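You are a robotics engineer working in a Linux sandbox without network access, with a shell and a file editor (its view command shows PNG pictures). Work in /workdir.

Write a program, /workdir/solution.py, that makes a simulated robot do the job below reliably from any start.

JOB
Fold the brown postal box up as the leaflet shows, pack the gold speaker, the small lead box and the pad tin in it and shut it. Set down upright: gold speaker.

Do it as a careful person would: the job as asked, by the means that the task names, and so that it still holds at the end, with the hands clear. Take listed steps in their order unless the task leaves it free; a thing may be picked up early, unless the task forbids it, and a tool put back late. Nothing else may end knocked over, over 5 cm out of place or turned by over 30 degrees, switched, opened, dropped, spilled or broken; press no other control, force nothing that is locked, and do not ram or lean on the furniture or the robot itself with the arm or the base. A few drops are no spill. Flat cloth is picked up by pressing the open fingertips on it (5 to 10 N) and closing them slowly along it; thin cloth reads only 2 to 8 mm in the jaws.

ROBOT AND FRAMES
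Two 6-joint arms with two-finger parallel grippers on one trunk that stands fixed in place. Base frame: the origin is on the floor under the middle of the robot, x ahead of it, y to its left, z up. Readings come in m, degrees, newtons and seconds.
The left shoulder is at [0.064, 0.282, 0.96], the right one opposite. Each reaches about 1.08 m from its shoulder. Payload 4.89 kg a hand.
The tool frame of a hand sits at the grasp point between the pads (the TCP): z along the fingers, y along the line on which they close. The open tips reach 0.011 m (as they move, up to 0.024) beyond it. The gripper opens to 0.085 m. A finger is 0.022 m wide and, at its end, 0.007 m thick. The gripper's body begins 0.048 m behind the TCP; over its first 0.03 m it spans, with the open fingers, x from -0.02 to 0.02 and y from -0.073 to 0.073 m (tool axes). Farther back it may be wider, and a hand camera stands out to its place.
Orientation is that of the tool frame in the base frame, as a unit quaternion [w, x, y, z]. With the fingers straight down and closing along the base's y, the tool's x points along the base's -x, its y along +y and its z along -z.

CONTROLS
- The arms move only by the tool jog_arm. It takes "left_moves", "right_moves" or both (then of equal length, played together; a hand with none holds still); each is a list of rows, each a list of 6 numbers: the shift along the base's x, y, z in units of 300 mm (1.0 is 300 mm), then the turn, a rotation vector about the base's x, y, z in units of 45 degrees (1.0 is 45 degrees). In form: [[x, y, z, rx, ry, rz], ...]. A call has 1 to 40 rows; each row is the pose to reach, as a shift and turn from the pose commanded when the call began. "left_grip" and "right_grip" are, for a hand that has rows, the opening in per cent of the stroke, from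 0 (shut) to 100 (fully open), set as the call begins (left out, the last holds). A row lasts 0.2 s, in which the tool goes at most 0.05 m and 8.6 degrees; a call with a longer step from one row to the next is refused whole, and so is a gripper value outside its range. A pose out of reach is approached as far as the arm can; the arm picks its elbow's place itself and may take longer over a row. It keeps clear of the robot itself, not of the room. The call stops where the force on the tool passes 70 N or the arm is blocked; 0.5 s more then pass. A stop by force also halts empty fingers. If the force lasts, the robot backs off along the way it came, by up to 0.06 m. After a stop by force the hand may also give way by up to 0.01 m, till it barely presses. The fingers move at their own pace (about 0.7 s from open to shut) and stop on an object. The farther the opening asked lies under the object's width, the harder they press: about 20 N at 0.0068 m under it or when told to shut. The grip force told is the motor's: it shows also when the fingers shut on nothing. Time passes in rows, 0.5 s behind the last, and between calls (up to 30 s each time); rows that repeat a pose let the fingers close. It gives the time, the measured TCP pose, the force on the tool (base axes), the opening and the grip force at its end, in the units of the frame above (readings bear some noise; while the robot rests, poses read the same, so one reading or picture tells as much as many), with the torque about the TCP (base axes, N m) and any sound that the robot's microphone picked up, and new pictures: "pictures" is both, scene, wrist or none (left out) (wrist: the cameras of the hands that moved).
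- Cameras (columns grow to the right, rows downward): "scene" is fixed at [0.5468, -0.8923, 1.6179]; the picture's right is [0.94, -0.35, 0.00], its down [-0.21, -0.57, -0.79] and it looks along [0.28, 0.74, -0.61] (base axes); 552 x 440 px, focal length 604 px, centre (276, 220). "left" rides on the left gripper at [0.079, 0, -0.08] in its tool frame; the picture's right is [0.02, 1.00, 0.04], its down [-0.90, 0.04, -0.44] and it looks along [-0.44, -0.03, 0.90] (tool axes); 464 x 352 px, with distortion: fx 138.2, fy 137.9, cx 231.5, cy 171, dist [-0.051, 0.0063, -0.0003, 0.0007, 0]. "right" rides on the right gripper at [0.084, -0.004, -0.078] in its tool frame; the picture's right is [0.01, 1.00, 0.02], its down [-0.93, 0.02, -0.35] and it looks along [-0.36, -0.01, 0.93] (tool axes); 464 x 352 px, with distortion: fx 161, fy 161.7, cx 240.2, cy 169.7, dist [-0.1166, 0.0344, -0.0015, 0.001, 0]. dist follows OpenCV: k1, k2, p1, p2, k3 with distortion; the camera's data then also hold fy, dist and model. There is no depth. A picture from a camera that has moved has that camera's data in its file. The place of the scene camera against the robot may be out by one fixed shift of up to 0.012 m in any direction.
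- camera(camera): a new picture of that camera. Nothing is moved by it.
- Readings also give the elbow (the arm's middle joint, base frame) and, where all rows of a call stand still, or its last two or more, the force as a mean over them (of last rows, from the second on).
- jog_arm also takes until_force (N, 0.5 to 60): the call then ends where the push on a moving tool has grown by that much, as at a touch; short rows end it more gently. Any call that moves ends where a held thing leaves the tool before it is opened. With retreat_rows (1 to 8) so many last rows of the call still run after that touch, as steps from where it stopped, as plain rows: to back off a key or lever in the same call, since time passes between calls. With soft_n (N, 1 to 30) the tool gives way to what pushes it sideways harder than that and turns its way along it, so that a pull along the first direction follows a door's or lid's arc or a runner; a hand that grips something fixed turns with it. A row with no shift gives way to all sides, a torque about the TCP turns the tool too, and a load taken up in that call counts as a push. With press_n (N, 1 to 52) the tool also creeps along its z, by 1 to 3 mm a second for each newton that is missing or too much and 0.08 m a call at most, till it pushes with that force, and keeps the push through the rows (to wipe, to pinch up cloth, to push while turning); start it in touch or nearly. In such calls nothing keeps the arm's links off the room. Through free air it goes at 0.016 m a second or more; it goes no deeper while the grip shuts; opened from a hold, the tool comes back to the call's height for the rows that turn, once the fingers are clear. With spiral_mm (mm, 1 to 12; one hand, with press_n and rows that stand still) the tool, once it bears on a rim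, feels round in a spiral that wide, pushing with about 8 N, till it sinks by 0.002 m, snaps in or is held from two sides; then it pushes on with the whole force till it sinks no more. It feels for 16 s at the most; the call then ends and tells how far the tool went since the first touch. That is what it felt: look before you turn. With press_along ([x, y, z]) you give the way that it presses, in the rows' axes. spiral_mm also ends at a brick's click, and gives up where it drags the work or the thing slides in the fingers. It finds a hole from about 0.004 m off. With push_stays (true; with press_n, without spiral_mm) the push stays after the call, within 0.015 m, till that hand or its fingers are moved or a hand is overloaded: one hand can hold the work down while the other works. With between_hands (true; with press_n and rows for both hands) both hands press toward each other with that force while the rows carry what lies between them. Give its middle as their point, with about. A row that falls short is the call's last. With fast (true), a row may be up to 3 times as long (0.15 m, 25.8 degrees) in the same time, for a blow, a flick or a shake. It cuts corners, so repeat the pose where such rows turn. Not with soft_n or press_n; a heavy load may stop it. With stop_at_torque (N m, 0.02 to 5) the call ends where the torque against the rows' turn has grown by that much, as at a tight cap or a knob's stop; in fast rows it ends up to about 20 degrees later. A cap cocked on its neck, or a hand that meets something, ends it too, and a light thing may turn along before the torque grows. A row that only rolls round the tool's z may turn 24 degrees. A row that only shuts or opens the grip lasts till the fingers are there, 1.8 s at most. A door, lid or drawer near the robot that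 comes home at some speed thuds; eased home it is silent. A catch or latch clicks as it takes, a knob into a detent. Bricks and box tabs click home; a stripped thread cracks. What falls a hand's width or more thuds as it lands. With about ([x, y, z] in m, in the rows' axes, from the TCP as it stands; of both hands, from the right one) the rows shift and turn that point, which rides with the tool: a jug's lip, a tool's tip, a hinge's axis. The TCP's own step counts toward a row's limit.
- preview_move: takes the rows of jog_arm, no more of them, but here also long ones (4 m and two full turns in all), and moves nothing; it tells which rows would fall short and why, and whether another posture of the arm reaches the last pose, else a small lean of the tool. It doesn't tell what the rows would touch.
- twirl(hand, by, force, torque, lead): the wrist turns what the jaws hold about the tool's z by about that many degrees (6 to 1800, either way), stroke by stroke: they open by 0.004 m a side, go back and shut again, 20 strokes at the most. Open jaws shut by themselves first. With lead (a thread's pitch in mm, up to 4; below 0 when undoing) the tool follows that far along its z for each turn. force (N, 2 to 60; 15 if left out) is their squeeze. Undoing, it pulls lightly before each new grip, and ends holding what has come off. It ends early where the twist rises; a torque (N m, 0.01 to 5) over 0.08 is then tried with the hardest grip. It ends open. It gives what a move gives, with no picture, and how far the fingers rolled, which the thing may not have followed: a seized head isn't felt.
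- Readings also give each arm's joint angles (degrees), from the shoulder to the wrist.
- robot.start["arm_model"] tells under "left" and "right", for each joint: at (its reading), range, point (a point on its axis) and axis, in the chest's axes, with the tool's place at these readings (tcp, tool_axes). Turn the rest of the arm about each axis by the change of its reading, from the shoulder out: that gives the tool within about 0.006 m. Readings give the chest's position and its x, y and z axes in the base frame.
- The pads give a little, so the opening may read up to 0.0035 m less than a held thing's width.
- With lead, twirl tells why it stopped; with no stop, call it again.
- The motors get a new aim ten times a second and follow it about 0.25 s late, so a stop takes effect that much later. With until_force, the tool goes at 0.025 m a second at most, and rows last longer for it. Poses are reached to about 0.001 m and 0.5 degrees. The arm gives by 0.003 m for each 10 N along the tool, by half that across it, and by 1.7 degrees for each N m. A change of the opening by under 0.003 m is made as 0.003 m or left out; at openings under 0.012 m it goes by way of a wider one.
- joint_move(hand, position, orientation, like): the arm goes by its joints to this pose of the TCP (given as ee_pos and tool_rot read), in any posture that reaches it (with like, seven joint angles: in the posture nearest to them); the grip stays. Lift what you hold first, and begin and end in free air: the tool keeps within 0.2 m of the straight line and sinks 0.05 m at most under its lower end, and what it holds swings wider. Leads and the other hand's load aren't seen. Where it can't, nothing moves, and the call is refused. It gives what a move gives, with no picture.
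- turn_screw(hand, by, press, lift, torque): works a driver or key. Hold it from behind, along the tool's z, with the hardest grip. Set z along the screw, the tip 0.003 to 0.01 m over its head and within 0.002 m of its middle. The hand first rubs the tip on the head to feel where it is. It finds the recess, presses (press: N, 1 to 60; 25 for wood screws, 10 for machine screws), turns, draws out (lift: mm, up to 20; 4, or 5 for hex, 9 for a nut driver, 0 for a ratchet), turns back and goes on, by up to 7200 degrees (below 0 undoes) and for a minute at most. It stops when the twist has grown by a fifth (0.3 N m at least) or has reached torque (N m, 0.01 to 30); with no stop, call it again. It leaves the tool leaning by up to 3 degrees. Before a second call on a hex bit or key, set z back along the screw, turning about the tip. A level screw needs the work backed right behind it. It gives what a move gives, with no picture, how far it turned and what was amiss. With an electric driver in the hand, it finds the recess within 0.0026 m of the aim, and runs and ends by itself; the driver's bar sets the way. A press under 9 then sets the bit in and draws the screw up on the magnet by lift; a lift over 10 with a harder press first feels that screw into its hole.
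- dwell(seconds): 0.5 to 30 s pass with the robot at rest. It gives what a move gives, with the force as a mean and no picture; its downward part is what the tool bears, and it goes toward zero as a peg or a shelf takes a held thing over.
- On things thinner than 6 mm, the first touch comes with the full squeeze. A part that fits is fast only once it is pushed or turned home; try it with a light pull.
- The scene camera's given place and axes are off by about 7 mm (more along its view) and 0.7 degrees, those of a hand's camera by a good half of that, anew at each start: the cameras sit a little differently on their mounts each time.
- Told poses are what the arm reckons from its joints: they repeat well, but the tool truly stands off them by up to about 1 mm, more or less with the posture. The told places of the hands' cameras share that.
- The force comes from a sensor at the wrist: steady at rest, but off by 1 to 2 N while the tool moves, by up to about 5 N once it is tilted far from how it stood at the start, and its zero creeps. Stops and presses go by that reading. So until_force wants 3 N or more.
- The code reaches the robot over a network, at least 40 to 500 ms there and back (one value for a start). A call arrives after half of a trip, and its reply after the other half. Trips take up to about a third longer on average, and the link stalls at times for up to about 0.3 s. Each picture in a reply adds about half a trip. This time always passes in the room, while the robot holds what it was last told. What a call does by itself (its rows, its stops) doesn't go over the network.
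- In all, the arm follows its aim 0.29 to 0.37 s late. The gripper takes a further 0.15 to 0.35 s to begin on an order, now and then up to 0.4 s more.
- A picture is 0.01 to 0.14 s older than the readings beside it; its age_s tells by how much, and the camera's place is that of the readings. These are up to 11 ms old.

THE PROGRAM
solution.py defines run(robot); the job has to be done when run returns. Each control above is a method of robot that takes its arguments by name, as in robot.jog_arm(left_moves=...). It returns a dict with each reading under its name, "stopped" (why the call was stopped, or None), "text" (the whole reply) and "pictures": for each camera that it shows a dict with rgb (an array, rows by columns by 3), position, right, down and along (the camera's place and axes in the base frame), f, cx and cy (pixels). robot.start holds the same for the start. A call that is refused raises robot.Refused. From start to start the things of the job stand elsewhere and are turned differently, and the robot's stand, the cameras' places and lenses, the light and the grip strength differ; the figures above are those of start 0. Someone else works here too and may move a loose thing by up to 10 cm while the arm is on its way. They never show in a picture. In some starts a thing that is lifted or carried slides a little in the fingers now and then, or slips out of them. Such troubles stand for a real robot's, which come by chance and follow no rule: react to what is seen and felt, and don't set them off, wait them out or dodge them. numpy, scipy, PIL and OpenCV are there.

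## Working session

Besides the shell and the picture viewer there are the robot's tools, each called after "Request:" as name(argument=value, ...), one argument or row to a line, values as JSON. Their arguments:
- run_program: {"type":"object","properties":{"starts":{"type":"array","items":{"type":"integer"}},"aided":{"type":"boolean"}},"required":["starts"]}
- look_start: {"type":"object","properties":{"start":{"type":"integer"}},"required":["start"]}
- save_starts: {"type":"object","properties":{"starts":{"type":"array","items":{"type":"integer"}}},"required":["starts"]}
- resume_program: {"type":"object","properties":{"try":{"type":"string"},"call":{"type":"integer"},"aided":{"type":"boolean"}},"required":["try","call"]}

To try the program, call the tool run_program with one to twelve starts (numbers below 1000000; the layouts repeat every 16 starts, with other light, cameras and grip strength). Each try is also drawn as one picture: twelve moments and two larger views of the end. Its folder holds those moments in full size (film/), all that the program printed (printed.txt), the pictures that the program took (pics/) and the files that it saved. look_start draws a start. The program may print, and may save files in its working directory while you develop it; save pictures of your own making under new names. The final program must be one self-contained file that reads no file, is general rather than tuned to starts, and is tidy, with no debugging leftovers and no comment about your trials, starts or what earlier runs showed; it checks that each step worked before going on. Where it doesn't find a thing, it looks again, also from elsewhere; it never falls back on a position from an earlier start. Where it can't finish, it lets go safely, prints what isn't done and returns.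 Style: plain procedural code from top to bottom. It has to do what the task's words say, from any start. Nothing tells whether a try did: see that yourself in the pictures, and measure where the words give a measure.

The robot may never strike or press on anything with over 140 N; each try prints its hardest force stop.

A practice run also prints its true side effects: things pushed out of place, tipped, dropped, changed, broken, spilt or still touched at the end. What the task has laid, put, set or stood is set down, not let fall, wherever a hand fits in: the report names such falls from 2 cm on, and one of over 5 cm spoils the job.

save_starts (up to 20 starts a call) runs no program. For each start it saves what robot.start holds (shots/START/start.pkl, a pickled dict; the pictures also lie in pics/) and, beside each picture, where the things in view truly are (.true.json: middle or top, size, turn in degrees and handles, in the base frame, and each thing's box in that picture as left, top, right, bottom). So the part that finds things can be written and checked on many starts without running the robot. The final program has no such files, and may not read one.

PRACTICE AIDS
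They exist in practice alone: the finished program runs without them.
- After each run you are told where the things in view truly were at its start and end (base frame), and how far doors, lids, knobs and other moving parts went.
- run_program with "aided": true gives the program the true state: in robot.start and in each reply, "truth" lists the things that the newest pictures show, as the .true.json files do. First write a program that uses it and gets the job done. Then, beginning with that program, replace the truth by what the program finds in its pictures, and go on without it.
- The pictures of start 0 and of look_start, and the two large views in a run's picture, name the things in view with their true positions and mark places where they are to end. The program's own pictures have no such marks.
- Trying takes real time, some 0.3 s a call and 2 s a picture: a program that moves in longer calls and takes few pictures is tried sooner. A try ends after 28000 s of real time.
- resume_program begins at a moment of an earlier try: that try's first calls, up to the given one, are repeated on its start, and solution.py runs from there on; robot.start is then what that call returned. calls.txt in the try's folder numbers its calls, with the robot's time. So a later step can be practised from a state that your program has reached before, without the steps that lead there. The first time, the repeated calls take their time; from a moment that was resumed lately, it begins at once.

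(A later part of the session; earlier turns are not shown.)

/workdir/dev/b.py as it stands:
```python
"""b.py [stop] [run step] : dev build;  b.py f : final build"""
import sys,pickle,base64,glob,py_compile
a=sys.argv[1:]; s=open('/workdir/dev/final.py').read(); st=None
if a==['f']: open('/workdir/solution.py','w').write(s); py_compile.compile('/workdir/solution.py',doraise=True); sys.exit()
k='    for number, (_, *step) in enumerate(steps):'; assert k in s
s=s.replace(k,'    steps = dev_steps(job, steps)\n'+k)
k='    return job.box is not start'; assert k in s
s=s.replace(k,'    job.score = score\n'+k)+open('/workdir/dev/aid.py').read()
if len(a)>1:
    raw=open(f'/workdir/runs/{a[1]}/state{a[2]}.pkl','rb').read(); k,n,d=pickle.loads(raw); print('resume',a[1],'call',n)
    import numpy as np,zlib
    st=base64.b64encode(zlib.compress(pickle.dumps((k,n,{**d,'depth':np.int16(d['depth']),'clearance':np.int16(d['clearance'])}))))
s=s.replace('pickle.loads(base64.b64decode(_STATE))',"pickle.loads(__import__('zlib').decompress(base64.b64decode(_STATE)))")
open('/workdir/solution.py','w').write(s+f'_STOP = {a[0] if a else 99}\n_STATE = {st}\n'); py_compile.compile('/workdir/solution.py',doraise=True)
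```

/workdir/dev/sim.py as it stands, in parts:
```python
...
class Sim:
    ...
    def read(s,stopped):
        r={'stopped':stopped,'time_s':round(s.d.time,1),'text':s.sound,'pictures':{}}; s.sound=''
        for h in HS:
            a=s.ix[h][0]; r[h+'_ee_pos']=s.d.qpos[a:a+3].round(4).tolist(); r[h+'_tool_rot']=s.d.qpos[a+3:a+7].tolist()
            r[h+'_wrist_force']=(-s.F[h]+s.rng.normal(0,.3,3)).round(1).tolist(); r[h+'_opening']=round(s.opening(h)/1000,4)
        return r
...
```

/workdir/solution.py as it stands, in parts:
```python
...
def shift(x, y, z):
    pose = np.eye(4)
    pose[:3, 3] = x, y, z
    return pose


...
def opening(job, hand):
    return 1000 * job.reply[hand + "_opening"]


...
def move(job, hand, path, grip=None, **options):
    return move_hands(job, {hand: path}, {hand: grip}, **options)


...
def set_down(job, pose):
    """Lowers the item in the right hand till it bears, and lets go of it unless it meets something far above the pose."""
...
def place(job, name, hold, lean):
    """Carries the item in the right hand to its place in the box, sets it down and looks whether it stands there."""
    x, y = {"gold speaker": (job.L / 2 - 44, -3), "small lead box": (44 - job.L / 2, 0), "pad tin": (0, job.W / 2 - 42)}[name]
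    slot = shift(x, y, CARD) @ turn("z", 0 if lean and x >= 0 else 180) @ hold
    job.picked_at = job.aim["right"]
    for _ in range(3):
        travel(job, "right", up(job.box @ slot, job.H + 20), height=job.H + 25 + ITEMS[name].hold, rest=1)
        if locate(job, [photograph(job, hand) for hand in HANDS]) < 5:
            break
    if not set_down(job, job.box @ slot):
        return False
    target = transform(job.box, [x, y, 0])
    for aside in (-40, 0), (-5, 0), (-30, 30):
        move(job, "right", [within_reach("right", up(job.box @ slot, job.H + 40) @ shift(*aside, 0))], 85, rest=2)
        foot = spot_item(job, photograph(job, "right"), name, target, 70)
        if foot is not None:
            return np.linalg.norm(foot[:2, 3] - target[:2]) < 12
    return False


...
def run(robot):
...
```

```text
truly, at the start (base frame, m): brown postal box middle [0.479, 0.227, 0.742], turned -106.0 degrees; gold speaker middle [0.584, -0.137, 0.768], turned 31.0 degrees; brown postal box inside top [0.481, 0.227, 0.743], turned -106.0 degrees; small lead box middle [0.534, -0.093, 0.759], turned 112.0 degrees; pad tin middle [0.448, -0.07, 0.756], turned -2.0 degrees; order tray middle [0.524, -0.11, 0.746], turned -128.0 degrees; brown postal box back wall middle [0.573, 0.2, 0.742], turned to -0.0 degrees (shut 90.0, open 0.0); brown postal box left side middle [0.517, 0.356, 0.742], turned to 0.0 degrees (shut 90.0, open 0.0); brown postal box front wall middle [0.385, 0.255, 0.742], turned to -0.0 degrees (shut 90.0, open 0.0); brown postal box left back ear middle [0.608, 0.329, 0.742], turned to 0.0 degrees (shut 90.0, open 0.0); spray bottle middle [0.801, -0.327, 0.875], turned -148.0 degrees; brown postal box wall top middle [0.353, 0.265, 0.742], turned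 to -0.0 degrees (shut 90.0, open 0.0); brown postal box left front ear middle [0.425, 0.383, 0.742], turned to -0.0 degrees (shut 90.0, open 0.0); brown postal box right side middle [0.441, 0.099, 0.742], turned to -0.0 degrees (shut 90.0, open 0.0); brown postal box lid middle [0.663, 0.173, 0.742], turned to -0.0 degrees (shut 90.0, open 0.0); brown postal box right back ear middle [0.532, 0.072, 0.742], turned to 0.0 degrees (shut 90.0, open 0.0)
truly, at the end (base frame, m): brown postal box wall top middle [0.559, 0.188, 0.802], turned to 89.0 degrees (shut 90.0, open 0.0); brown postal box lid middle [0.561, 0.26, 0.799], turned to 94.6 degrees (shut 90.0, open 0.0); brown postal box front wall middle [0.559, 0.184, 0.772], turned to 89.5 degrees (shut 90.0, open 0.0); brown postal box inner wall middle [0.56, 0.191, 0.772], turned to 90.3 degrees (shut 90.0, open 0.0); brown postal box lid flap middle [0.56, 0.196, 0.77], turned to 85.2 degrees (shut 90.0, open 0.0); brown postal box right side middle [0.665, 0.25, 0.772], turned to 89.7 degrees (shut 90.0, open 0.0); brown postal box back wall middle [0.563, 0.322, 0.772], turned to 88.0 degrees (shut 90.0, open 0.0); brown postal box left lid wing middle [0.464, 0.261, 0.777], turned to 96.5 degrees (shut 90.0, open 0.0); brown postal box left side middle [0.457, 0.256, 0.772], turned to 89.7 degrees (shut 90.0, open 0.0); order tray middle [0.523, -0.111, 0.746], turned -128.0 degrees; postal box leaflet middle [0.903, 0.306, 0.873], turned -82.0 degrees
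truly, parts that move: brown postal box back wall turns from 90 (shut) to 0 (open) degrees: -0 at the start, -0.8 to 90.5 on the way, 88 at the end; brown postal box left side turns from 90 (shut) to 0 (open) degrees: 0 at the start, 0 to 159.1 on the way, 89.7 at the end; brown postal box front wall turns from 90 (shut) to 0 (open) degrees: -0 at the start, -1 to 90.4 on the way, 89.5 at the end; brown postal box left back ear turns from 90 (shut) to 0 (open) degrees: 0 at the start, -71.5 to 152.9 on the way, 89.5 at the end; brown postal box wall top turns from 90 (shut) to 0 (open) degrees: -0 at the start, -0.2 to 94.9 on the way, 89 at the end; brown postal box left front ear turns from 90 (shut) to 0 (open) degrees: -0 at the start, -71.6 to 152.9 on the way, 89.6 at the end; brown postal box right side turns from 90 (shut) to 0 (open) degrees: -0 at the start, -0 to 158.2 on the way, 89.7 at the end; brown postal box lid turns from 90 (shut) to 0 (open) degrees: -0 at the start, -0.5 to 94.7 on the way, 94.6 at the end

start 119: the program ran to its end; ended at 715 s after 329 calls; force stops 0; side effects: none; picture: runs/060_start119/film.png
truly, at the start (base frame, m): brown postal box middle [0.567, 0.203, 0.734], turned -160.0 degrees; gold speaker middle [0.42, -0.053, 0.762], turned 83.0 degrees; brown postal box inside top [0.568, 0.202, 0.736], turned -160.0 degrees; small lead box middle [0.419, -0.131, 0.752], turned -157.0 degrees; pad tin middle [0.476, -0.195, 0.75], turned -88.0 degrees; brown postal box front wall middle [0.532, 0.299, 0.734], turned to -0.0 degrees (shut 90.0, open 0.0); brown postal box wall top middle [0.521, 0.332, 0.734], turned to 0.0 degrees (shut 90.0, open 0.0); brown postal box inner wall middle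 [0.509, 0.364, 0.734], turned to 0.0 degrees (shut 90.0, open 0.0); brown postal box left front ear middle [0.651, 0.336, 0.734], turned to -0.0 degrees (shut 90.0, open 0.0); brown postal box left side middle [0.684, 0.246, 0.734], turned to -0.0 degrees (shut 90.0, open 0.0); brown postal box right front ear middle [0.418, 0.251, 0.734], turned to -0.0 degrees (shut 90.0, open 0.0); brown postal box right side middle [0.451, 0.161, 0.734], turned to -0.0 degrees (shut 90.0, open 0.0); brown postal box back wall middle [0.602, 0.107, 0.734], turned to -0.0 degrees (shut 90.0, open 0.0); brown postal box left back ear middle [0.717, 0.155, 0.734], turned to 0.0 degrees (shut 90.0, open 0.0); brown postal box lid flap middle [0.667, -0.07, 0.734], turned to -0.0 degrees (shut 90.0, open 0.0); spray bottle middle [0.944, -0.308, 0.868], turned 75.0 degrees
truly, at the end (base frame, m): brown postal box wall top middle [0.607, 0.117, 0.798], turned to 85.0 degrees (shut 90.0, open 0.0); brown postal box lid middle [0.608, 0.191, 0.795], turned to 93.8 degrees (shut 90.0, open 0.0); brown postal box front wall middle [0.606, 0.114, 0.766], turned to 89.6 degrees (shut 90.0, open 0.0); brown postal box inner wall middle [0.607, 0.121, 0.767], turned to 94.3 degrees (shut 90.0, open 0.0); brown postal box lid flap middle [0.607, 0.125, 0.766], turned to 86.1 degrees (shut 90.0, open 0.0); brown postal box right side middle [0.701, 0.183, 0.766], turned to 89.6 degrees (shut 90.0, open 0.0); brown postal box back wall middle [0.609, 0.256, 0.766], turned to 88.1 degrees (shut 90.0, open 0.0); brown postal box left side middle [0.514, 0.186, 0.766], turned to 89.6 degrees (shut 90.0, open 0.0); postal box leaflet middle [0.935, 0.066, 0.866], turned -104.0 degrees; order tray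 middle [0.442, -0.135, 0.739], turned 24.0 degrees
truly, parts that move: brown postal box front wall turns from 90 (shut) to 0 (open) degrees: -0 at the start, -0.6 to 90.4 on the way, 89.6 at the end; brown postal box wall top turns from 90 (shut) to 0 (open) degrees: 0 at the start, -0.2 to 92.5 on the way, 85 at the end; brown postal box inner wall turns from 90 (shut) to 0 (open) degrees: 0 at the start, 0 to 121.1 on the way, 94.3 at the end; brown postal box left front ear turns from 90 (shut) to 0 (open) degrees: -0 at the start, -71.5 to 154.4 on the way, 89.6 at the end; brown postal box left side turns from 90 (shut) to 0 (open) degrees: -0 at the start, -0 to 159.1 on the way, 89.6 at the end; brown postal box right front ear turns from 90 (shut) to 0 (open) degrees: -0 at the start, -69.7 to 153.4 on the way, 89.6 at the end; brown postal box right side turns from 90 (shut) to 0 (open) degrees: -0 at the start, -0 to 158.5 on the way, 89.6 at the end; brown postal box back wall turns from 90 (shut) to 0 (open) degrees: -0 at the start, -1.1 to 90.4 on the way, 88.1 at the end

start 120: the program ran to its end; ended at 701 s after 326 calls; force stops 0; side effects: none; picture: runs/060_start120/film.png
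truly, at the start (base frame, m): brown postal box middle [0.692, 0.125, 0.75], turned -83.0 degrees; gold speaker middle [0.824, -0.157, 0.778], turned -170.0 degrees; brown postal box inside top [0.694, 0.125, 0.752], turned -83.0 degrees; small lead box middle [0.974, -0.098, 0.768], turned 101.0 degrees; pad tin middle [0.876, -0.127, 0.765], turned 27.0 degrees; brown postal box left front ear middle [0.582, 0.245, 0.75], turned to -0.0 degrees (shut 90.0, open 0.0); brown postal box left side middle [0.677, 0.257, 0.75], turned to -0.0 degrees (shut 90.0, open 0.0); brown postal box front wall middle [0.595, 0.114, 0.75], turned to -0.0 degrees (shut 90.0, open 0.0); brown postal box left back ear middle [0.769, 0.267, 0.75], turned to 0.0 degrees (shut 90.0, open 0.0); brown postal box wall top middle [0.562, 0.11, 0.75], turned to -0.0 degrees (shut 90.0, open 0.0); brown postal box inner wall middle [0.53, 0.106, 0.75], turned to -0.0 degrees (shut 90.0, open 0.0); spray bottle middle [1.004, -0.326, 0.884], turned -121.0 degrees; brown postal box back wall middle [0.789, 0.137, 0.75], turned to -0.0 degrees (shut 90.0, open 0.0); brown postal box left lid wing middle [0.869, 0.266, 0.75], turned to 0.0 degrees (shut 90.0, open 0.0); brown postal box right front ear middle [0.613, -0.017, 0.75], turned to -0.0 degrees (shut 90.0, open 0.0); order tray middle [0.902, -0.13, 0.754], turned 100.0 degrees
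truly, at the end (base frame, m): brown postal box wall top middle [0.648, 0.079, 0.811], turned to 79.6 degrees (shut 90.0, open 0.0); brown postal box lid middle [0.651, 0.15, 0.808], turned to 94.0 degrees (shut 90.0, open 0.0); brown postal box inner wall middle [0.648, 0.083, 0.782], turned to 99.6 degrees (shut 90.0, open 0.0); brown postal box front wall middle [0.648, 0.076, 0.78], turned to 89.6 degrees (shut 90.0, open 0.0); brown postal box lid flap middle [0.648, 0.087, 0.78], turned to 85.8 degrees (shut 90.0, open 0.0); brown postal box right side middle [0.753, 0.139, 0.78], turned to 89.6 degrees (shut 90.0, open 0.0); brown postal box back wall middle [0.653, 0.211, 0.78], turned to 88.0 degrees (shut 90.0, open 0.0); brown postal box left side middle [0.548, 0.147, 0.78], turned to 89.6 degrees (shut 90.0, open 0.0); order tray middle [0.902, -0.131, 0.754], turned 100.0 degrees
truly, parts that move: brown postal box left front ear turns from 90 (shut) to 0 (open) degrees: -0 at the start, -70.9 to 152.6 on the way, 89.6 at the end; brown postal box left side turns from 90 (shut) to 0 (open) degrees: -0 at the start, -0.1 to 158.9 on the way, 89.6 at the end; brown postal box front wall turns from 90 (shut) to 0 (open) degrees: -0 at the start, -0.4 to 90.5 on the way, 89.6 at the end; brown postal box left back ear turns from 90 (shut) to 0 (open) degrees: 0 at the start, -70.6 to 152.5 on the way, 89.9 at the end; brown postal box wall top turns from 90 (shut) to 0 (open) degrees: -0 at the start, -0.1 to 93.8 on the way, 79.6 at the end; brown postal box inner wall turns from 90 (shut) to 0 (open) degrees: -0 at the start, -0 to 121.5 on the way, 99.6 at the end; brown postal box back wall turns from 90 (shut) to 0 (open) degrees: -0 at the start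, -1.3 to 90.4 on the way, 88 at the end; brown postal box left lid wing turns from 90 (shut) to 0 (open) degrees: 0 at the start, 0 to 172 on the way, 94.6 at the end

start 121: the program ran to its end; ended at 709 s after 327 calls; force stops 0; side effects: none; picture: runs/060_start121/film.png
truly, at the start (base frame, m): brown postal box middle [0.786, 0.164, 0.739], turned -10.0 degrees; gold speaker middle [0.879, -0.179, 0.767], turned -98.0 degrees; brown postal box inside top [0.786, 0.166, 0.741], turned -10.0 degrees; small lead box middle [0.933, -0.116, 0.757], turned -118.0 degrees; pad tin middle [0.983, -0.054, 0.753], turned 111.0 degrees; spray bottle middle [0.828, -0.432, 0.873], turned -143.0 degrees; brown postal box left back ear middle [0.676, 0.276, 0.739], turned to 0.0 degrees (shut 90.0, open 0.0); brown postal box left lid wing middle [0.704, 0.369, 0.739], turned to 0.0 degrees (shut 90.0, open 0.0); brown postal box left side middle [0.66, 0.186, 0.739], turned to -0.0 degrees (shut 90.0, open 0.0); brown postal box back wall middle [0.802, 0.258, 0.739], turned to -0.0 degrees (shut 90.0, open 0.0); brown postal box lid middle [0.817, 0.347, 0.739], turned to -0.0 degrees (shut 90.0, open 0.0); brown postal box left front ear middle [0.645, 0.095, 0.739], turned to -0.0 degrees (shut 90.0, open 0.0); brown postal box inner wall middle [0.759, 0.007, 0.739], turned to 0.0 degrees (shut 90.0, open 0.0); brown postal box lid flap middle [0.831, 0.431, 0.739], turned to -0.0 degrees (shut 90.0, open 0.0); brown postal box front wall middle [0.77, 0.071, 0.739], turned to -0.0 degrees (shut 90.0, open 0.0); brown postal box wall top middle [0.765, 0.038, 0.739], turned to 0.0 degrees (shut 90.0, open 0.0)
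truly, at the end (base frame, m): brown postal box wall top middle [0.733, 0.065, 0.798], turned to 90.0 degrees (shut 90.0, open 0.0); brown postal box lid middle [0.734, 0.134, 0.796], turned to 93.9 degrees (shut 90.0, open 0.0); brown postal box front wall middle [0.733, 0.062, 0.769], turned to 89.5 degrees (shut 90.0, open 0.0); brown postal box inner wall middle [0.733, 0.069, 0.769], turned to 89.4 degrees (shut 90.0, open 0.0); brown postal box lid flap middle [0.734, 0.073, 0.769], turned to 85.9 degrees (shut 90.0, open 0.0); brown postal box right side middle [0.832, 0.127, 0.769], turned to 89.6 degrees (shut 90.0, open 0.0); brown postal box left lid wing middle [0.642, 0.133, 0.775], turned to 95.0 degrees (shut 90.0, open 0.0); brown postal box left side middle [0.636, 0.128, 0.769], turned to 89.6 degrees (shut 90.0, open 0.0); brown postal box back wall middle [0.734, 0.194, 0.769], turned to 88.0 degrees (shut 90.0, open 0.0); order tray middle [0.939, -0.14, 0.744], turned 141.0 degrees
truly, parts that move: brown postal box left back ear turns from 90 (shut) to 0 (open) degrees: 0 at the start, -69.5 to 151.8 on the way, 89.5 at the end; brown postal box left lid wing turns from 90 (shut) to 0 (open) degrees: 0 at the start, 0 to 172 on the way, 95 at the end; brown postal box left side turns from 90 (shut) to 0 (open) degrees: -0 at the start, -0 to 158.4 on the way, 89.6 at the end; brown postal box back wall turns from 90 (shut) to 0 (open) degrees: -0 at the start, -0.8 to 90.5 on the way, 88 at the end; brown postal box lid turns from 90 (shut) to 0 (open) degrees: -0 at the start, -0 to 93.9 on the way, 93.9 at the end; brown postal box left front ear turns from 90 (shut) to 0 (open) degrees: -0 at the start, -69.9 to 151.9 on the way, 89.6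 at the end; brown postal box inner wall turns from 90 (shut) to 0 (open) degrees: 0 at the start, 0 to 109.2 on the way, 89.4 at the end; brown postal box lid flap turns from 90 (shut) to 0 (open) degrees: -0 at the start, -19.2 to 109.9 on the way, 85.9 at the end

start 122: the program ran to its end; ended at 694 s after 326 calls; force stops 0; side effects: none; picture: runs/060_start122/film.png
truly, at the start (base frame, m): brown postal box middle [0.64, 0.178, 0.743], turned -110.0 degrees; gold speaker middle [0.588, -0.179, 0.77], turned 41.0 degrees; brown postal box inside top [0.642, 0.177, 0.745], turned -110.0 degrees; small lead box middle [0.59, -0.11, 0.761], turned 18.0 degrees; pad tin middle [0.623, -0.049, 0.757], turned -42.0 degrees; brown postal box left side middle [0.684, 0.297, 0.743], turned to -0.0 degrees (shut 90.0, open 0.0); brown postal box left front ear middle [0.594, 0.33, 0.743], turned to -0.0 degrees (shut 90.0, open 0.0); order tray middle [0.608, -0.12, 0.748], turned 152.0 degrees; brown postal box left back ear middle [0.774, 0.264, 0.743], turned to 0.0 degrees (shut 90.0, open 0.0); brown postal box front wall middle [0.547, 0.212, 0.743], turned to -0.0 degrees (shut 90.0, open 0.0); brown postal box back wall middle [0.733, 0.143, 0.743], turned to -0.0 degrees (shut 90.0, open 0.0); brown postal box wall top middle [0.516, 0.223, 0.743], turned to -0.0 degrees (shut 90.0, open 0.0); brown postal box left lid wing middle [0.864, 0.218, 0.743], turned to 0.0 degrees (shut 90.0, open 0.0); brown postal box inner wall middle [0.486, 0.234, 0.743], turned to 0.0 degrees (shut 90.0, open 0.0); brown postal box right side middle [0.596, 0.058, 0.743], turned to -0.0 degrees (shut 90.0, open 0.0); brown postal box right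 back ear middle [0.686, 0.025, 0.743], turned to 0.0 degrees (shut 90.0, open 0.0)
truly, at the end (base frame, m): brown postal box wall top middle [0.537, 0.19, 0.803], turned to 83.2 degrees (shut 90.0, open 0.0); brown postal box lid middle [0.54, 0.263, 0.8], turned to 94.3 degrees (shut 90.0, open 0.0); brown postal box front wall middle [0.537, 0.186, 0.773], turned to 89.6 degrees (shut 90.0, open 0.0); brown postal box inner wall middle [0.537, 0.194, 0.774], turned to 96.1 degrees (shut 90.0, open 0.0); brown postal box lid flap middle [0.538, 0.198, 0.772], turned to 85.5 degrees (shut 90.0, open 0.0); brown postal box right side middle [0.638, 0.252, 0.773], turned to 89.7 degrees (shut 90.0, open 0.0); brown postal box left lid wing middle [0.449, 0.264, 0.778], turned to 95.4 degrees (shut 90.0, open 0.0); brown postal box back wall middle [0.542, 0.326, 0.773], turned to 88.0 degrees (shut 90.0, open 0.0); brown postal box left side middle [0.442, 0.26, 0.773], turned to 89.7 degrees (shut 90.0, open 0.0); order tray middle [0.608, -0.12, 0.748], turned 152.0 degrees
truly, parts that move: brown postal box left side turns from 90 (shut) to 0 (open) degrees: -0 at the start, -0 to 158.8 on the way, 89.7 at the end; brown postal box left front ear turns from 90 (shut) to 0 (open) degrees: -0 at the start, -70.9 to 153.1 on the way, 89.6 at the end; brown postal box left back ear turns from 90 (shut) to 0 (open) degrees: 0 at the start, -70.5 to 151.3 on the way, 89.8 at the end; brown postal box front wall turns from 90 (shut) to 0 (open) degrees: -0 at the start, -0.9 to 90.5 on the way, 89.6 at the end; brown postal box back wall turns from 90 (shut) to 0 (open) degrees: -0 at the start, -1 to 90.4 on the way, 88 at the end; brown postal box wall top turns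 from 90 (shut) to 0 (open) degrees: -0 at the start, -0.1 to 94.6 on the way, 83.2 at the end; brown postal box left lid wing turns from 90 (shut) to 0 (open) degrees: 0 at the start, 0 to 172 on the way, 95.4 at the end; brown postal box inner wall turns from 90 (shut) to 0 (open) degrees: 0 at the start, 0 to 121.1 on the way, 96.1 at the end

start 123: the program ran to its end; ended at 798 s after 359 calls; force stops 0; side effects: none; picture: runs/060_start123/film.png
truly, at the start (base frame, m): brown postal box middle [0.488, 0.158, 0.738], turned -129.0 degrees; gold speaker middle [0.538, -0.166, 0.764], turned -14.0 degrees; brown postal box inside top [0.489, 0.157, 0.739], turned -129.0 degrees; small lead box middle [0.479, -0.152, 0.755], turned 77.0 degrees; pad tin middle [0.415, -0.103, 0.752], turned 130.0 degrees; spray bottle middle [0.61, -0.425, 0.871], turned -81.0 degrees; order tray middle [0.476, -0.136, 0.742], turned -123.0 degrees; brown postal box left back ear middle [0.644, 0.204, 0.738], turned to 0.0 degrees (shut 90.0, open 0.0); brown postal box left side middle [0.571, 0.262, 0.738], turned to 0.0 degrees (shut 90.0, open 0.0); brown postal box right lid wing middle [0.562, -0.055, 0.738], turned to 0.0 degrees (shut 90.0, open 0.0); brown postal box back wall middle [0.563, 0.098, 0.738], turned to -0.0 degrees (shut 90.0, open 0.0); brown postal box left lid wing middle [0.712, 0.134, 0.738], turned to 0.0 degrees (shut 90.0, open 0.0); brown postal box left front ear middle [0.496, 0.322, 0.738], turned to -0.0 degrees (shut 90.0, open 0.0); brown postal box lid middle [0.635, 0.041, 0.738], turned to -0.0 degrees (shut 90.0, open 0.0); brown postal box front wall middle [0.412, 0.218, 0.738], turned to -0.0 degrees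 (shut 90.0, open 0.0); brown postal box right back ear middle [0.478, -0.004, 0.738], turned to 0.0 degrees (shut 90.0, open 0.0)
truly, at the end (base frame, m): brown postal box inside top [0.57, 0.181, 0.739], turned -3.0 degrees; brown postal box wall top middle [0.567, 0.115, 0.796], turned to 90.5 degrees (shut 90.0, open 0.0); brown postal box front wall middle [0.566, 0.112, 0.767], turned to 89.5 degrees (shut 90.0, open 0.0); brown postal box lid middle [0.57, 0.187, 0.793], turned to 95.0 degrees (shut 90.0, open 0.0); brown postal box inner wall middle [0.567, 0.119, 0.767], turned to 88.8 degrees (shut 90.0, open 0.0); brown postal box lid flap middle [0.567, 0.124, 0.765], turned to 84.8 degrees (shut 90.0, open 0.0); brown postal box right side middle [0.674, 0.174, 0.767], turned to 89.8 degrees (shut 90.0, open 0.0); brown postal box back wall middle [0.574, 0.248, 0.767], turned to 88.0 degrees (shut 90.0, open 0.0); brown postal box left lid wing middle [0.473, 0.19, 0.771], turned to 95.9 degrees (shut 90.0, open 0.0); brown postal box left side middle [0.466, 0.185, 0.767], turned to 89.8 degrees (shut 90.0, open 0.0); order tray middle [0.476, -0.136, 0.742], turned -123.0 degrees; postal box leaflet middle [0.917, 0.176, 0.869], turned -93.0 degrees
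truly, parts that move: brown postal box left back ear turns from 90 (shut) to 0 (open) degrees: 0 at the start, -69.5 to 151.8 on the way, 89.5 at the end; brown postal box left side turns from 90 (shut) to 0 (open) degrees: 0 at the start, 0 to 158.5 on the way, 89.8 at the end; brown postal box right lid wing turns from 90 (shut) to 0 (open) degrees: 0 at the start, 0 to 172 on the way, 95.7 at the end; brown postal box back wall turns from 90 (shut) to 0 (open) degrees: -0 at the start, -0.8 to 90.5 on the way, 88 at the end; brown postal box left lid wing turns from 90 (shut) to 0 (open) degrees: 0 at the start, 0 to 172 on the way, 95.9 at the end; brown postal box left front ear turns from 90 (shut) to 0 (open) degrees: -0 at the start, -69.5 to 153.2 on the way, 89.6 at the end; brown postal box lid turns from 90 (shut) to 0 (open) degrees: -0 at the start, -0.1 to 95 on the way, 95 at the end; brown postal box front wall turns from 90 (shut) to 0 (open) degrees: -0 at the start, -0.7 to 91.1 on the way, 89.5 at the end
```

```bash
cd /workdir && cp dev/final.py old2/final_060.py; cat runs/060_*/printed.txt; grep -E "AGAIN|thud|crack|REFUSED|short" runs/060_*/log.txt | cut -c1-220; grep -E "(travel|place|set_down|pick) .*held thing left" runs/060_*/log.txt | cut -c1-150; python3 dev/l.py 060_start123 8 10 | cut -c1-420
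```

```text
runs/060_start114/log.txt:== 10 pack the pad tin call 302 AGAIN
runs/060_start116/log.txt:== 7 stand the box on its floor call 246 AGAIN

##### 060_start123
== 8 pack the gold speaker call 278 #I G [ 534. -166.  740.] #I B [ 478. -150.  740.] #I T [ 416. -104.  740.] #I G [ 537. -166.  740.]
285 pick 652.1 R; R o46.1g36 #F 239 [] 82,82,90,85,83,90,89,92,90,51,34,-2,95,97 #S 0.74 #d0
291 set_down 664.4 R
292 press 665.8 R; R; R [0,0,4] e[0,-1,2]
295 set_down 670.4 R o54.5; R
297 place 673.6 R o85.3 #I G [631. 169. 740.]
== 9 pack the small lead box call 298 #I G None #I B [ 478. -150.  740.] #I T [ 416. -104.  740.] #I B [ 478. -151.  740.]
305 pick 686.1 R; R o37.1; R o35.7g8; R [0,1,2] o35.1g19 #F 213 [] 82,82,90,84,83,90,89,93,90,50,34,-2,95,98 #S 0.76 #d0
313 set_down 703.3 R
314 press 704.7 R; R [0,1,3]; R [-2,0,7] e[0,0,2]
317 set_down 709.4 R o43.2; R
319 place 712.6 R o85.3 #I B [510. 179. 740.]
== 10 pack the pad tin call 320 #I G None #I B None #I T [ 416. -104.  740.] #I T [ 416. -103.  740.]
327 pick 725.7 R [0,1,2]; R o42.9g37 #F 227 [] 82,81,90,84,83,91,89,95,90,50,34,-3,96,99 #S 0.70 #d1
333 set_down 738.0 R
334 press 739.4 R; R [0,1,3]; R [0,0,6] e[0,-1,2]
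337 set_down 744.1 R o51.3; R
339 place 747.3 R o85.3 #I T [571. 199. 740.]
```

```bash
cd /workdir && python3 dev/l.py 060_start114 10 10 | cut -c1-330; python3 dev/l.py 060_start116 7 7 | cut -c1-420; python3 dev/p.py 3 .9 60_116:239 240 245 60_114:293 297 302
```

```text
##### 060_start114
== 10 pack the pad tin call 287 #I G None #I B None #I T [ 420. -120.  745.] #I T [ 420. -122.  745.]
294 pick 664.7 R; R o0.0; R o64.3
297 let_go 672.3 L o85.1 R o79.7; L R
299 stand_back 676.4 L R e[-1,0,2]; L [-2,0,0] o85.1 R o85.1 #F 355 [] 80,86,89,85,86,89,88,91,90,51,28,10,96,97 #S 0.96 #d1
== 10 pack the pad tin call 302 AGAIN #I G None #I B None #I T [ 479. -157.  745.] #I T [ 479. -158.  745.]
309 pick 693.0 R; R o42.2g30 #F 219 [] 84,86,89,98,86,90,89,90,90,51,27,11,96,96 #S 0.74 #d1
315 set_down 705.7 R
316 press 707.2 R; R e[-1,0,2]; R [0,-1,5] e[-1,0,4]
319 set_down 712.0 R e[-1,0,2] o50.9; R
321 place 715.3 R e[-1,0,2] o84.8 #I T [544. 222. 745.]

##### 060_start116
== 7 stand the box on its floor call 226
230 take_front 526.8 R [-1,-2,9] e[0,0,6]; R o55.6; R o30.0; R o10.0; R; R o0.0; R o40.0 #F 23 [] 80,82,90,83,82,88,90,90,90,51,27,9,-4,100,79 #S 0.55 #F 154 [] 80,75,89,83,83,94,89,90,90,57,40,30,-13,99,98 #F 55 [] 78,82,95,83,82,80,90,90,90,39,40,25,-6,100,100 #S 0.71 #F 243 [] 80,83,90,79,83,90,89,90,90,49,33,32,-1,96,96 #d85
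241 let_go 549.7 L o85.2 R o54.8; L R
243 stand_back 552.4 L R; L o85.2 R o84.8 #F 145 [] 81,84,90,92,93,81,93,90,90,57,23,21,8,97,100 #S 0.57 #F 219 [] 75,82,88,84,82,92,95,90,90,54,35,31,-4,97,98 #F 346 [] 80,83,90,77,83,89,89,90,90,48,34,32,-2,97,97 #S 0.96 #d2
== 7 stand the box on its floor call 246 AGAIN
249 take_front 566.9 R; R o54.8; R o30.0; R o10.0; R; R o9.6g23; R o40.4 #F 272 [] 85,84,90,85,84,91,89,89,90,47,32,0,-2,97,98 #S 0.74 #F 229 [] 80,85,91,77,89,91,95,89,90,47,35,4,-2,97,98 #S 0.60 #F 87 [] 80,83,90,68,83,58,92,90,90,50,40,25,-5,97,107 #d1
```

View /workdir/tmp/a.png

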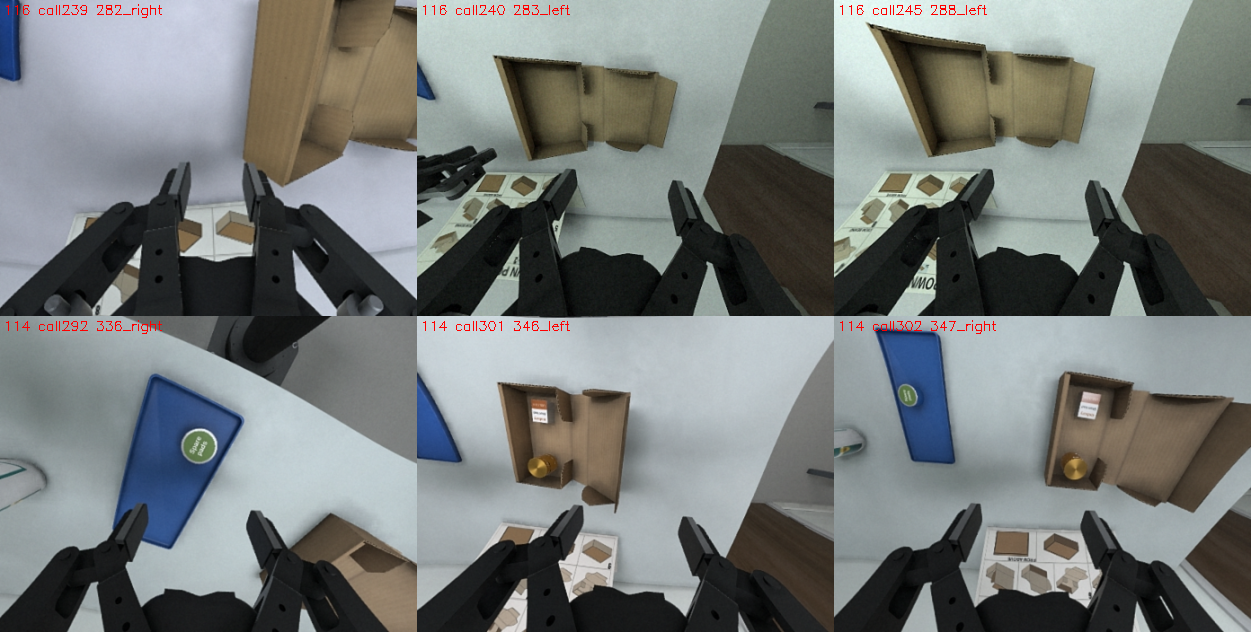

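```bash
cd /workdir && for d in runs/051_* runs/060_*; do awk '/^== 7/{f=1} f' $d/log.txt | grep -m1 take_front | cut -d' ' -f4- | tr '\n' '|'; done; echo
cat > dev/x2.py <<'E'
import subprocess,sys
subprocess.run(f'python3 dev/b.py 99 {sys.argv[1]} 8',shell=True)
s=open('solution.py').read()
s=s.replace("    if not set_down(job, job.box @ slot):\n",f"""    if name not in _DROPPED:
        _DROPPED.add(name); move(job, 'right', [shift({sys.argv[2]}) @ job.aim['right']]); move(job, 'right', [job.aim['right']], opening(job, 'right') + 5, rest=4); raise RuntimeError('staged')
    if not set_down(job, job.box @ slot):\n""")+"_DROPPED = set()\n"
open('solution.py','w').write(s)
E
python3 dev/x2.py 060_start121 0,0,0
```

```text
R|R|R|R|R [0,1,3] e[0,0,2]|R|R|R|R [0,-1,2]|R|R|R|R|R|R|R [-1,-2,9] e[0,0,6]|R|R|R|R|R e[0,0,-2]|R|R|
resume 060_start121 call 244
```

Request:
resume_program(
  try="060_start121",
  call=244,
  aided=true,
)

```text
start 121: the program ran to its end; ended at 823 s after 163 calls; force stops 0; side effects: none; picture: runs/061_start121/film.png
truly, at the start (base frame, m): brown postal box middle [0.786, 0.164, 0.739], turned -10.0 degrees; gold speaker middle [0.879, -0.179, 0.767], turned -98.0 degrees; brown postal box inside top [0.786, 0.166, 0.741], turned -10.0 degrees; small lead box middle [0.933, -0.116, 0.757], turned -118.0 degrees; pad tin middle [0.983, -0.054, 0.753], turned 111.0 degrees; spray bottle middle [0.828, -0.432, 0.873], turned -143.0 degrees; brown postal box left back ear middle [0.676, 0.276, 0.739], turned to 0.0 degrees (shut 90.0, open 0.0); brown postal box left lid wing middle [0.704, 0.369, 0.739], turned to 0.0 degrees (shut 90.0, open 0.0); brown postal box left side middle [0.66, 0.186, 0.739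], turned to -0.0 degrees (shut 90.0, open 0.0); brown postal box back wall middle [0.802, 0.258, 0.739], turned to -0.0 degrees (shut 90.0, open 0.0); brown postal box lid middle [0.817, 0.347, 0.739], turned to -0.0 degrees (shut 90.0, open 0.0); brown postal box left front ear middle [0.645, 0.095, 0.739], turned to -0.0 degrees (shut 90.0, open 0.0); brown postal box inner wall middle [0.759, 0.007, 0.739], turned to 0.0 degrees (shut 90.0, open 0.0); brown postal box lid flap middle [0.831, 0.431, 0.739], turned to -0.0 degrees (shut 90.0, open 0.0); brown postal box front wall middle [0.77, 0.071, 0.739], turned to -0.0 degrees (shut 90.0, open 0.0); brown postal box wall top middle [0.765, 0.038, 0.739], turned to 0.0 degrees (shut 90.0, open 0.0)
truly, at the end (base frame, m): brown postal box middle [0.742, 0.126, 0.739], turned 1.0 degrees; gold speaker middle [0.797, 0.123, 0.767], turned -109.0 degrees; brown postal box inside top [0.742, 0.127, 0.741], turned 1.0 degrees; small lead box middle [0.688, 0.125, 0.756], turned 1.0 degrees; pad tin middle [0.739, 0.149, 0.752], turned 71.0 degrees; brown postal box lid flap middle [0.739, 0.346, 0.86], turned to 50.9 degrees (shut 90.0, open 0.0); brown postal box right lid wing middle [0.831, 0.285, 0.821], turned to 95.7 degrees (shut 90.0, open 0.0); brown postal box wall top middle [0.743, 0.063, 0.798], turned to 90.0 degrees (shut 90.0, open 0.0); brown postal box lid middle [0.739, 0.293, 0.802], turned to 2.5 degrees (shut 90.0, open 0.0); brown postal box left lid wing middle [0.648, 0.282, 0.821], turned to 95.4 degrees (shut 90.0, open 0.0); brown postal box front wall middle [0.743, 0.06, 0.769], turned to 89.5 degrees (shut 90.0, open 0.0); brown postal box inner wall middle [0.742, 0.067, 0.769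], turned to 89.3 degrees (shut 90.0, open 0.0); brown postal box left front ear middle [0.674, 0.062, 0.769], turned to 89.6 degrees (shut 90.0, open 0.0); brown postal box right side middle [0.84, 0.127, 0.769], turned to 89.6 degrees (shut 90.0, open 0.0); brown postal box back wall middle [0.74, 0.217, 0.754], turned to 30.5 degrees (shut 90.0, open 0.0); brown postal box left side middle [0.643, 0.124, 0.769], turned to 89.6 degrees (shut 90.0, open 0.0)
truly, parts that move: brown postal box left back ear turns from 90 (shut) to 0 (open) degrees: 0 at the start, -69.5 to 151.8 on the way, 84.6 at the end; brown postal box left lid wing turns from 90 (shut) to 0 (open) degrees: 0 at the start, 0 to 172 on the way, 95.4 at the end; brown postal box left side turns from 90 (shut) to 0 (open) degrees: -0 at the start, -0 to 158.4 on the way, 89.6 at the end; brown postal box back wall turns from 90 (shut) to 0 (open) degrees: -0 at the start, -0.8 to 88.5 on the way, 30.5 at the end; brown postal box lid turns from 90 (shut) to 0 (open) degrees: -0 at the start, -0 to 8.6 on the way, 2.5 at the end; brown postal box left front ear turns from 90 (shut) to 0 (open) degrees: -0 at the start, -69.9 to 151.9 on the way, 89.6 at the end; brown postal box inner wall turns from 90 (shut) to 0 (open) degrees: 0 at the start, 0 to 109.2 on the way, 89.3 at the end; brown postal box lid flap turns from 90 (shut) to 0 (open) degrees: -0 at the start, -19.2 to 100.2 on the way, 50.9 at the end
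A move was cut short: staged
A move was cut short: staged
A move was cut short: staged
Not done: pack the pad tin, shut the lid
```

```bash
cd /workdir && python3 dev/l.py 061 8 11 s | sed -E 's/#F [0-9]+ \[[^]]*\] [-0-9,]*//g; s/#S [0-9.]+//g; s/ > [^#]*//g; s/ +/ /g' | cut -c1-420; python3 dev/l.py 060_start116 6 6 | sed -E 's/ +/ /g' | cut -c1-250 | head -8
```

```text
##### 061_start121
== 8 pack the gold speaker call 244#I G [-3. -1.] 98 #I B [-1. -1.] 1 #I T [-2. -1.] -111 #I G [-2. 0.] 98#d1#d2
== 8 pack the gold speaker call 264 AGAIN#I G None #I B [-1. -1.] -2 #I T [-2. 2.] -111#I G None #I B [-1. -0.] 1 #I T None #I G [-0. 0.] 110 #I B [-1. 1.] -2 #I T [-2. 1.] -111 #I G [1. 0.] 110 #d1#I G [ 1. -1.] 109
== 9 pack the small lead box call 287 #I G None #I B [-1. -1.] -2 #I T [-2. 2.] -111 #I B [ 2. -0.] 1 #d1#d0
== 9 pack the small lead box call 309 AGAIN#I G None #I B None #I T [-2. 2.] -111 #I G None #I B None #I T None #I G [2. 3.] 109 #I B [-2. -0.] 0 #I T [-2. 1.] -111 #I B [-1. 2.] 0 #d1#I B [-0. 1.] 0
== 10 pack the pad tin call 335 #I G None #I B None #I T [-2. 2.] -111 #I T [ 1. -0.] -111 #d1#d1
== 10 pack the pad tin call 356 AGAIN#I G None #I B None #I T None #I G None #I B None #I T None #I G [2. 3.] 109 #I B [-1. -0.] 0 #I T [ 1. -1.] -71 #I T [-0. -0.] -71
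367 pick 758.1 R e[1,1,35] stopped in row 2 (right hand): the force on the tool changed by as much as was asked; the commanded pose now lies on the row's line, as far along as the tool go#d3
== 10 pack the pad tin call 373 AGAIN#I G None #I B None #I T None #I G None #I B None #I T None #I G [-1. 0.] 109 #I B [-1. 1.] 0 #I T [ 1. -0.] -71 #I T [-2. -0.] -71
384 pick 786.0 R [-2,-1,3] e[0,0,30] stopped in row 2 (right hand): the force on the tool changed by as much as was asked; the commanded pose now lies on the row's line, as far along as the tool go#d3
== 10 pack the pad tin call 390 AGAIN#I G None #I B None #I T None #I G None #I B None #I T None #I G [0. 1.] 109 #I B [-0. 3.] 0 #I T [-1. 1.] -71 #I T [-1. -0.] -71
401 pick 814.2 R [-2,-1,2] e[-1,0,31] stopped in row 2 (right hand): the force on the tool changed by as much as was asked; the commanded pose now lies on the row's line, as far along as the tool go#d4

##### 060_start116
== 6 fold the lid's wings and flap call 174
176 fold_lid_edges 399.6 R e[-1,0,2] o40.4
179 hold_down 410.3 R
180 press 412.1 R [-4,-4,15] e[-1,0,10]; R [-7,-6,26] e[-1,0,17]
182 hold_down 414.4 R [0,2,25] e[2,3,17] #F 69 [] 80,82,90,81,82,89,90,90,90,16,29,30,7 #S 0.49 #F 24 [] 80,82,93,81,82,97,90,90,90,16,31,-4,-2 #F 173 [] 80,82,90,83,82,89,90,90,90,25,31,29,-4 #S 0.42 #d2
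185 press 421.4 L [-2,-2,10] e[-1,0,2]
```

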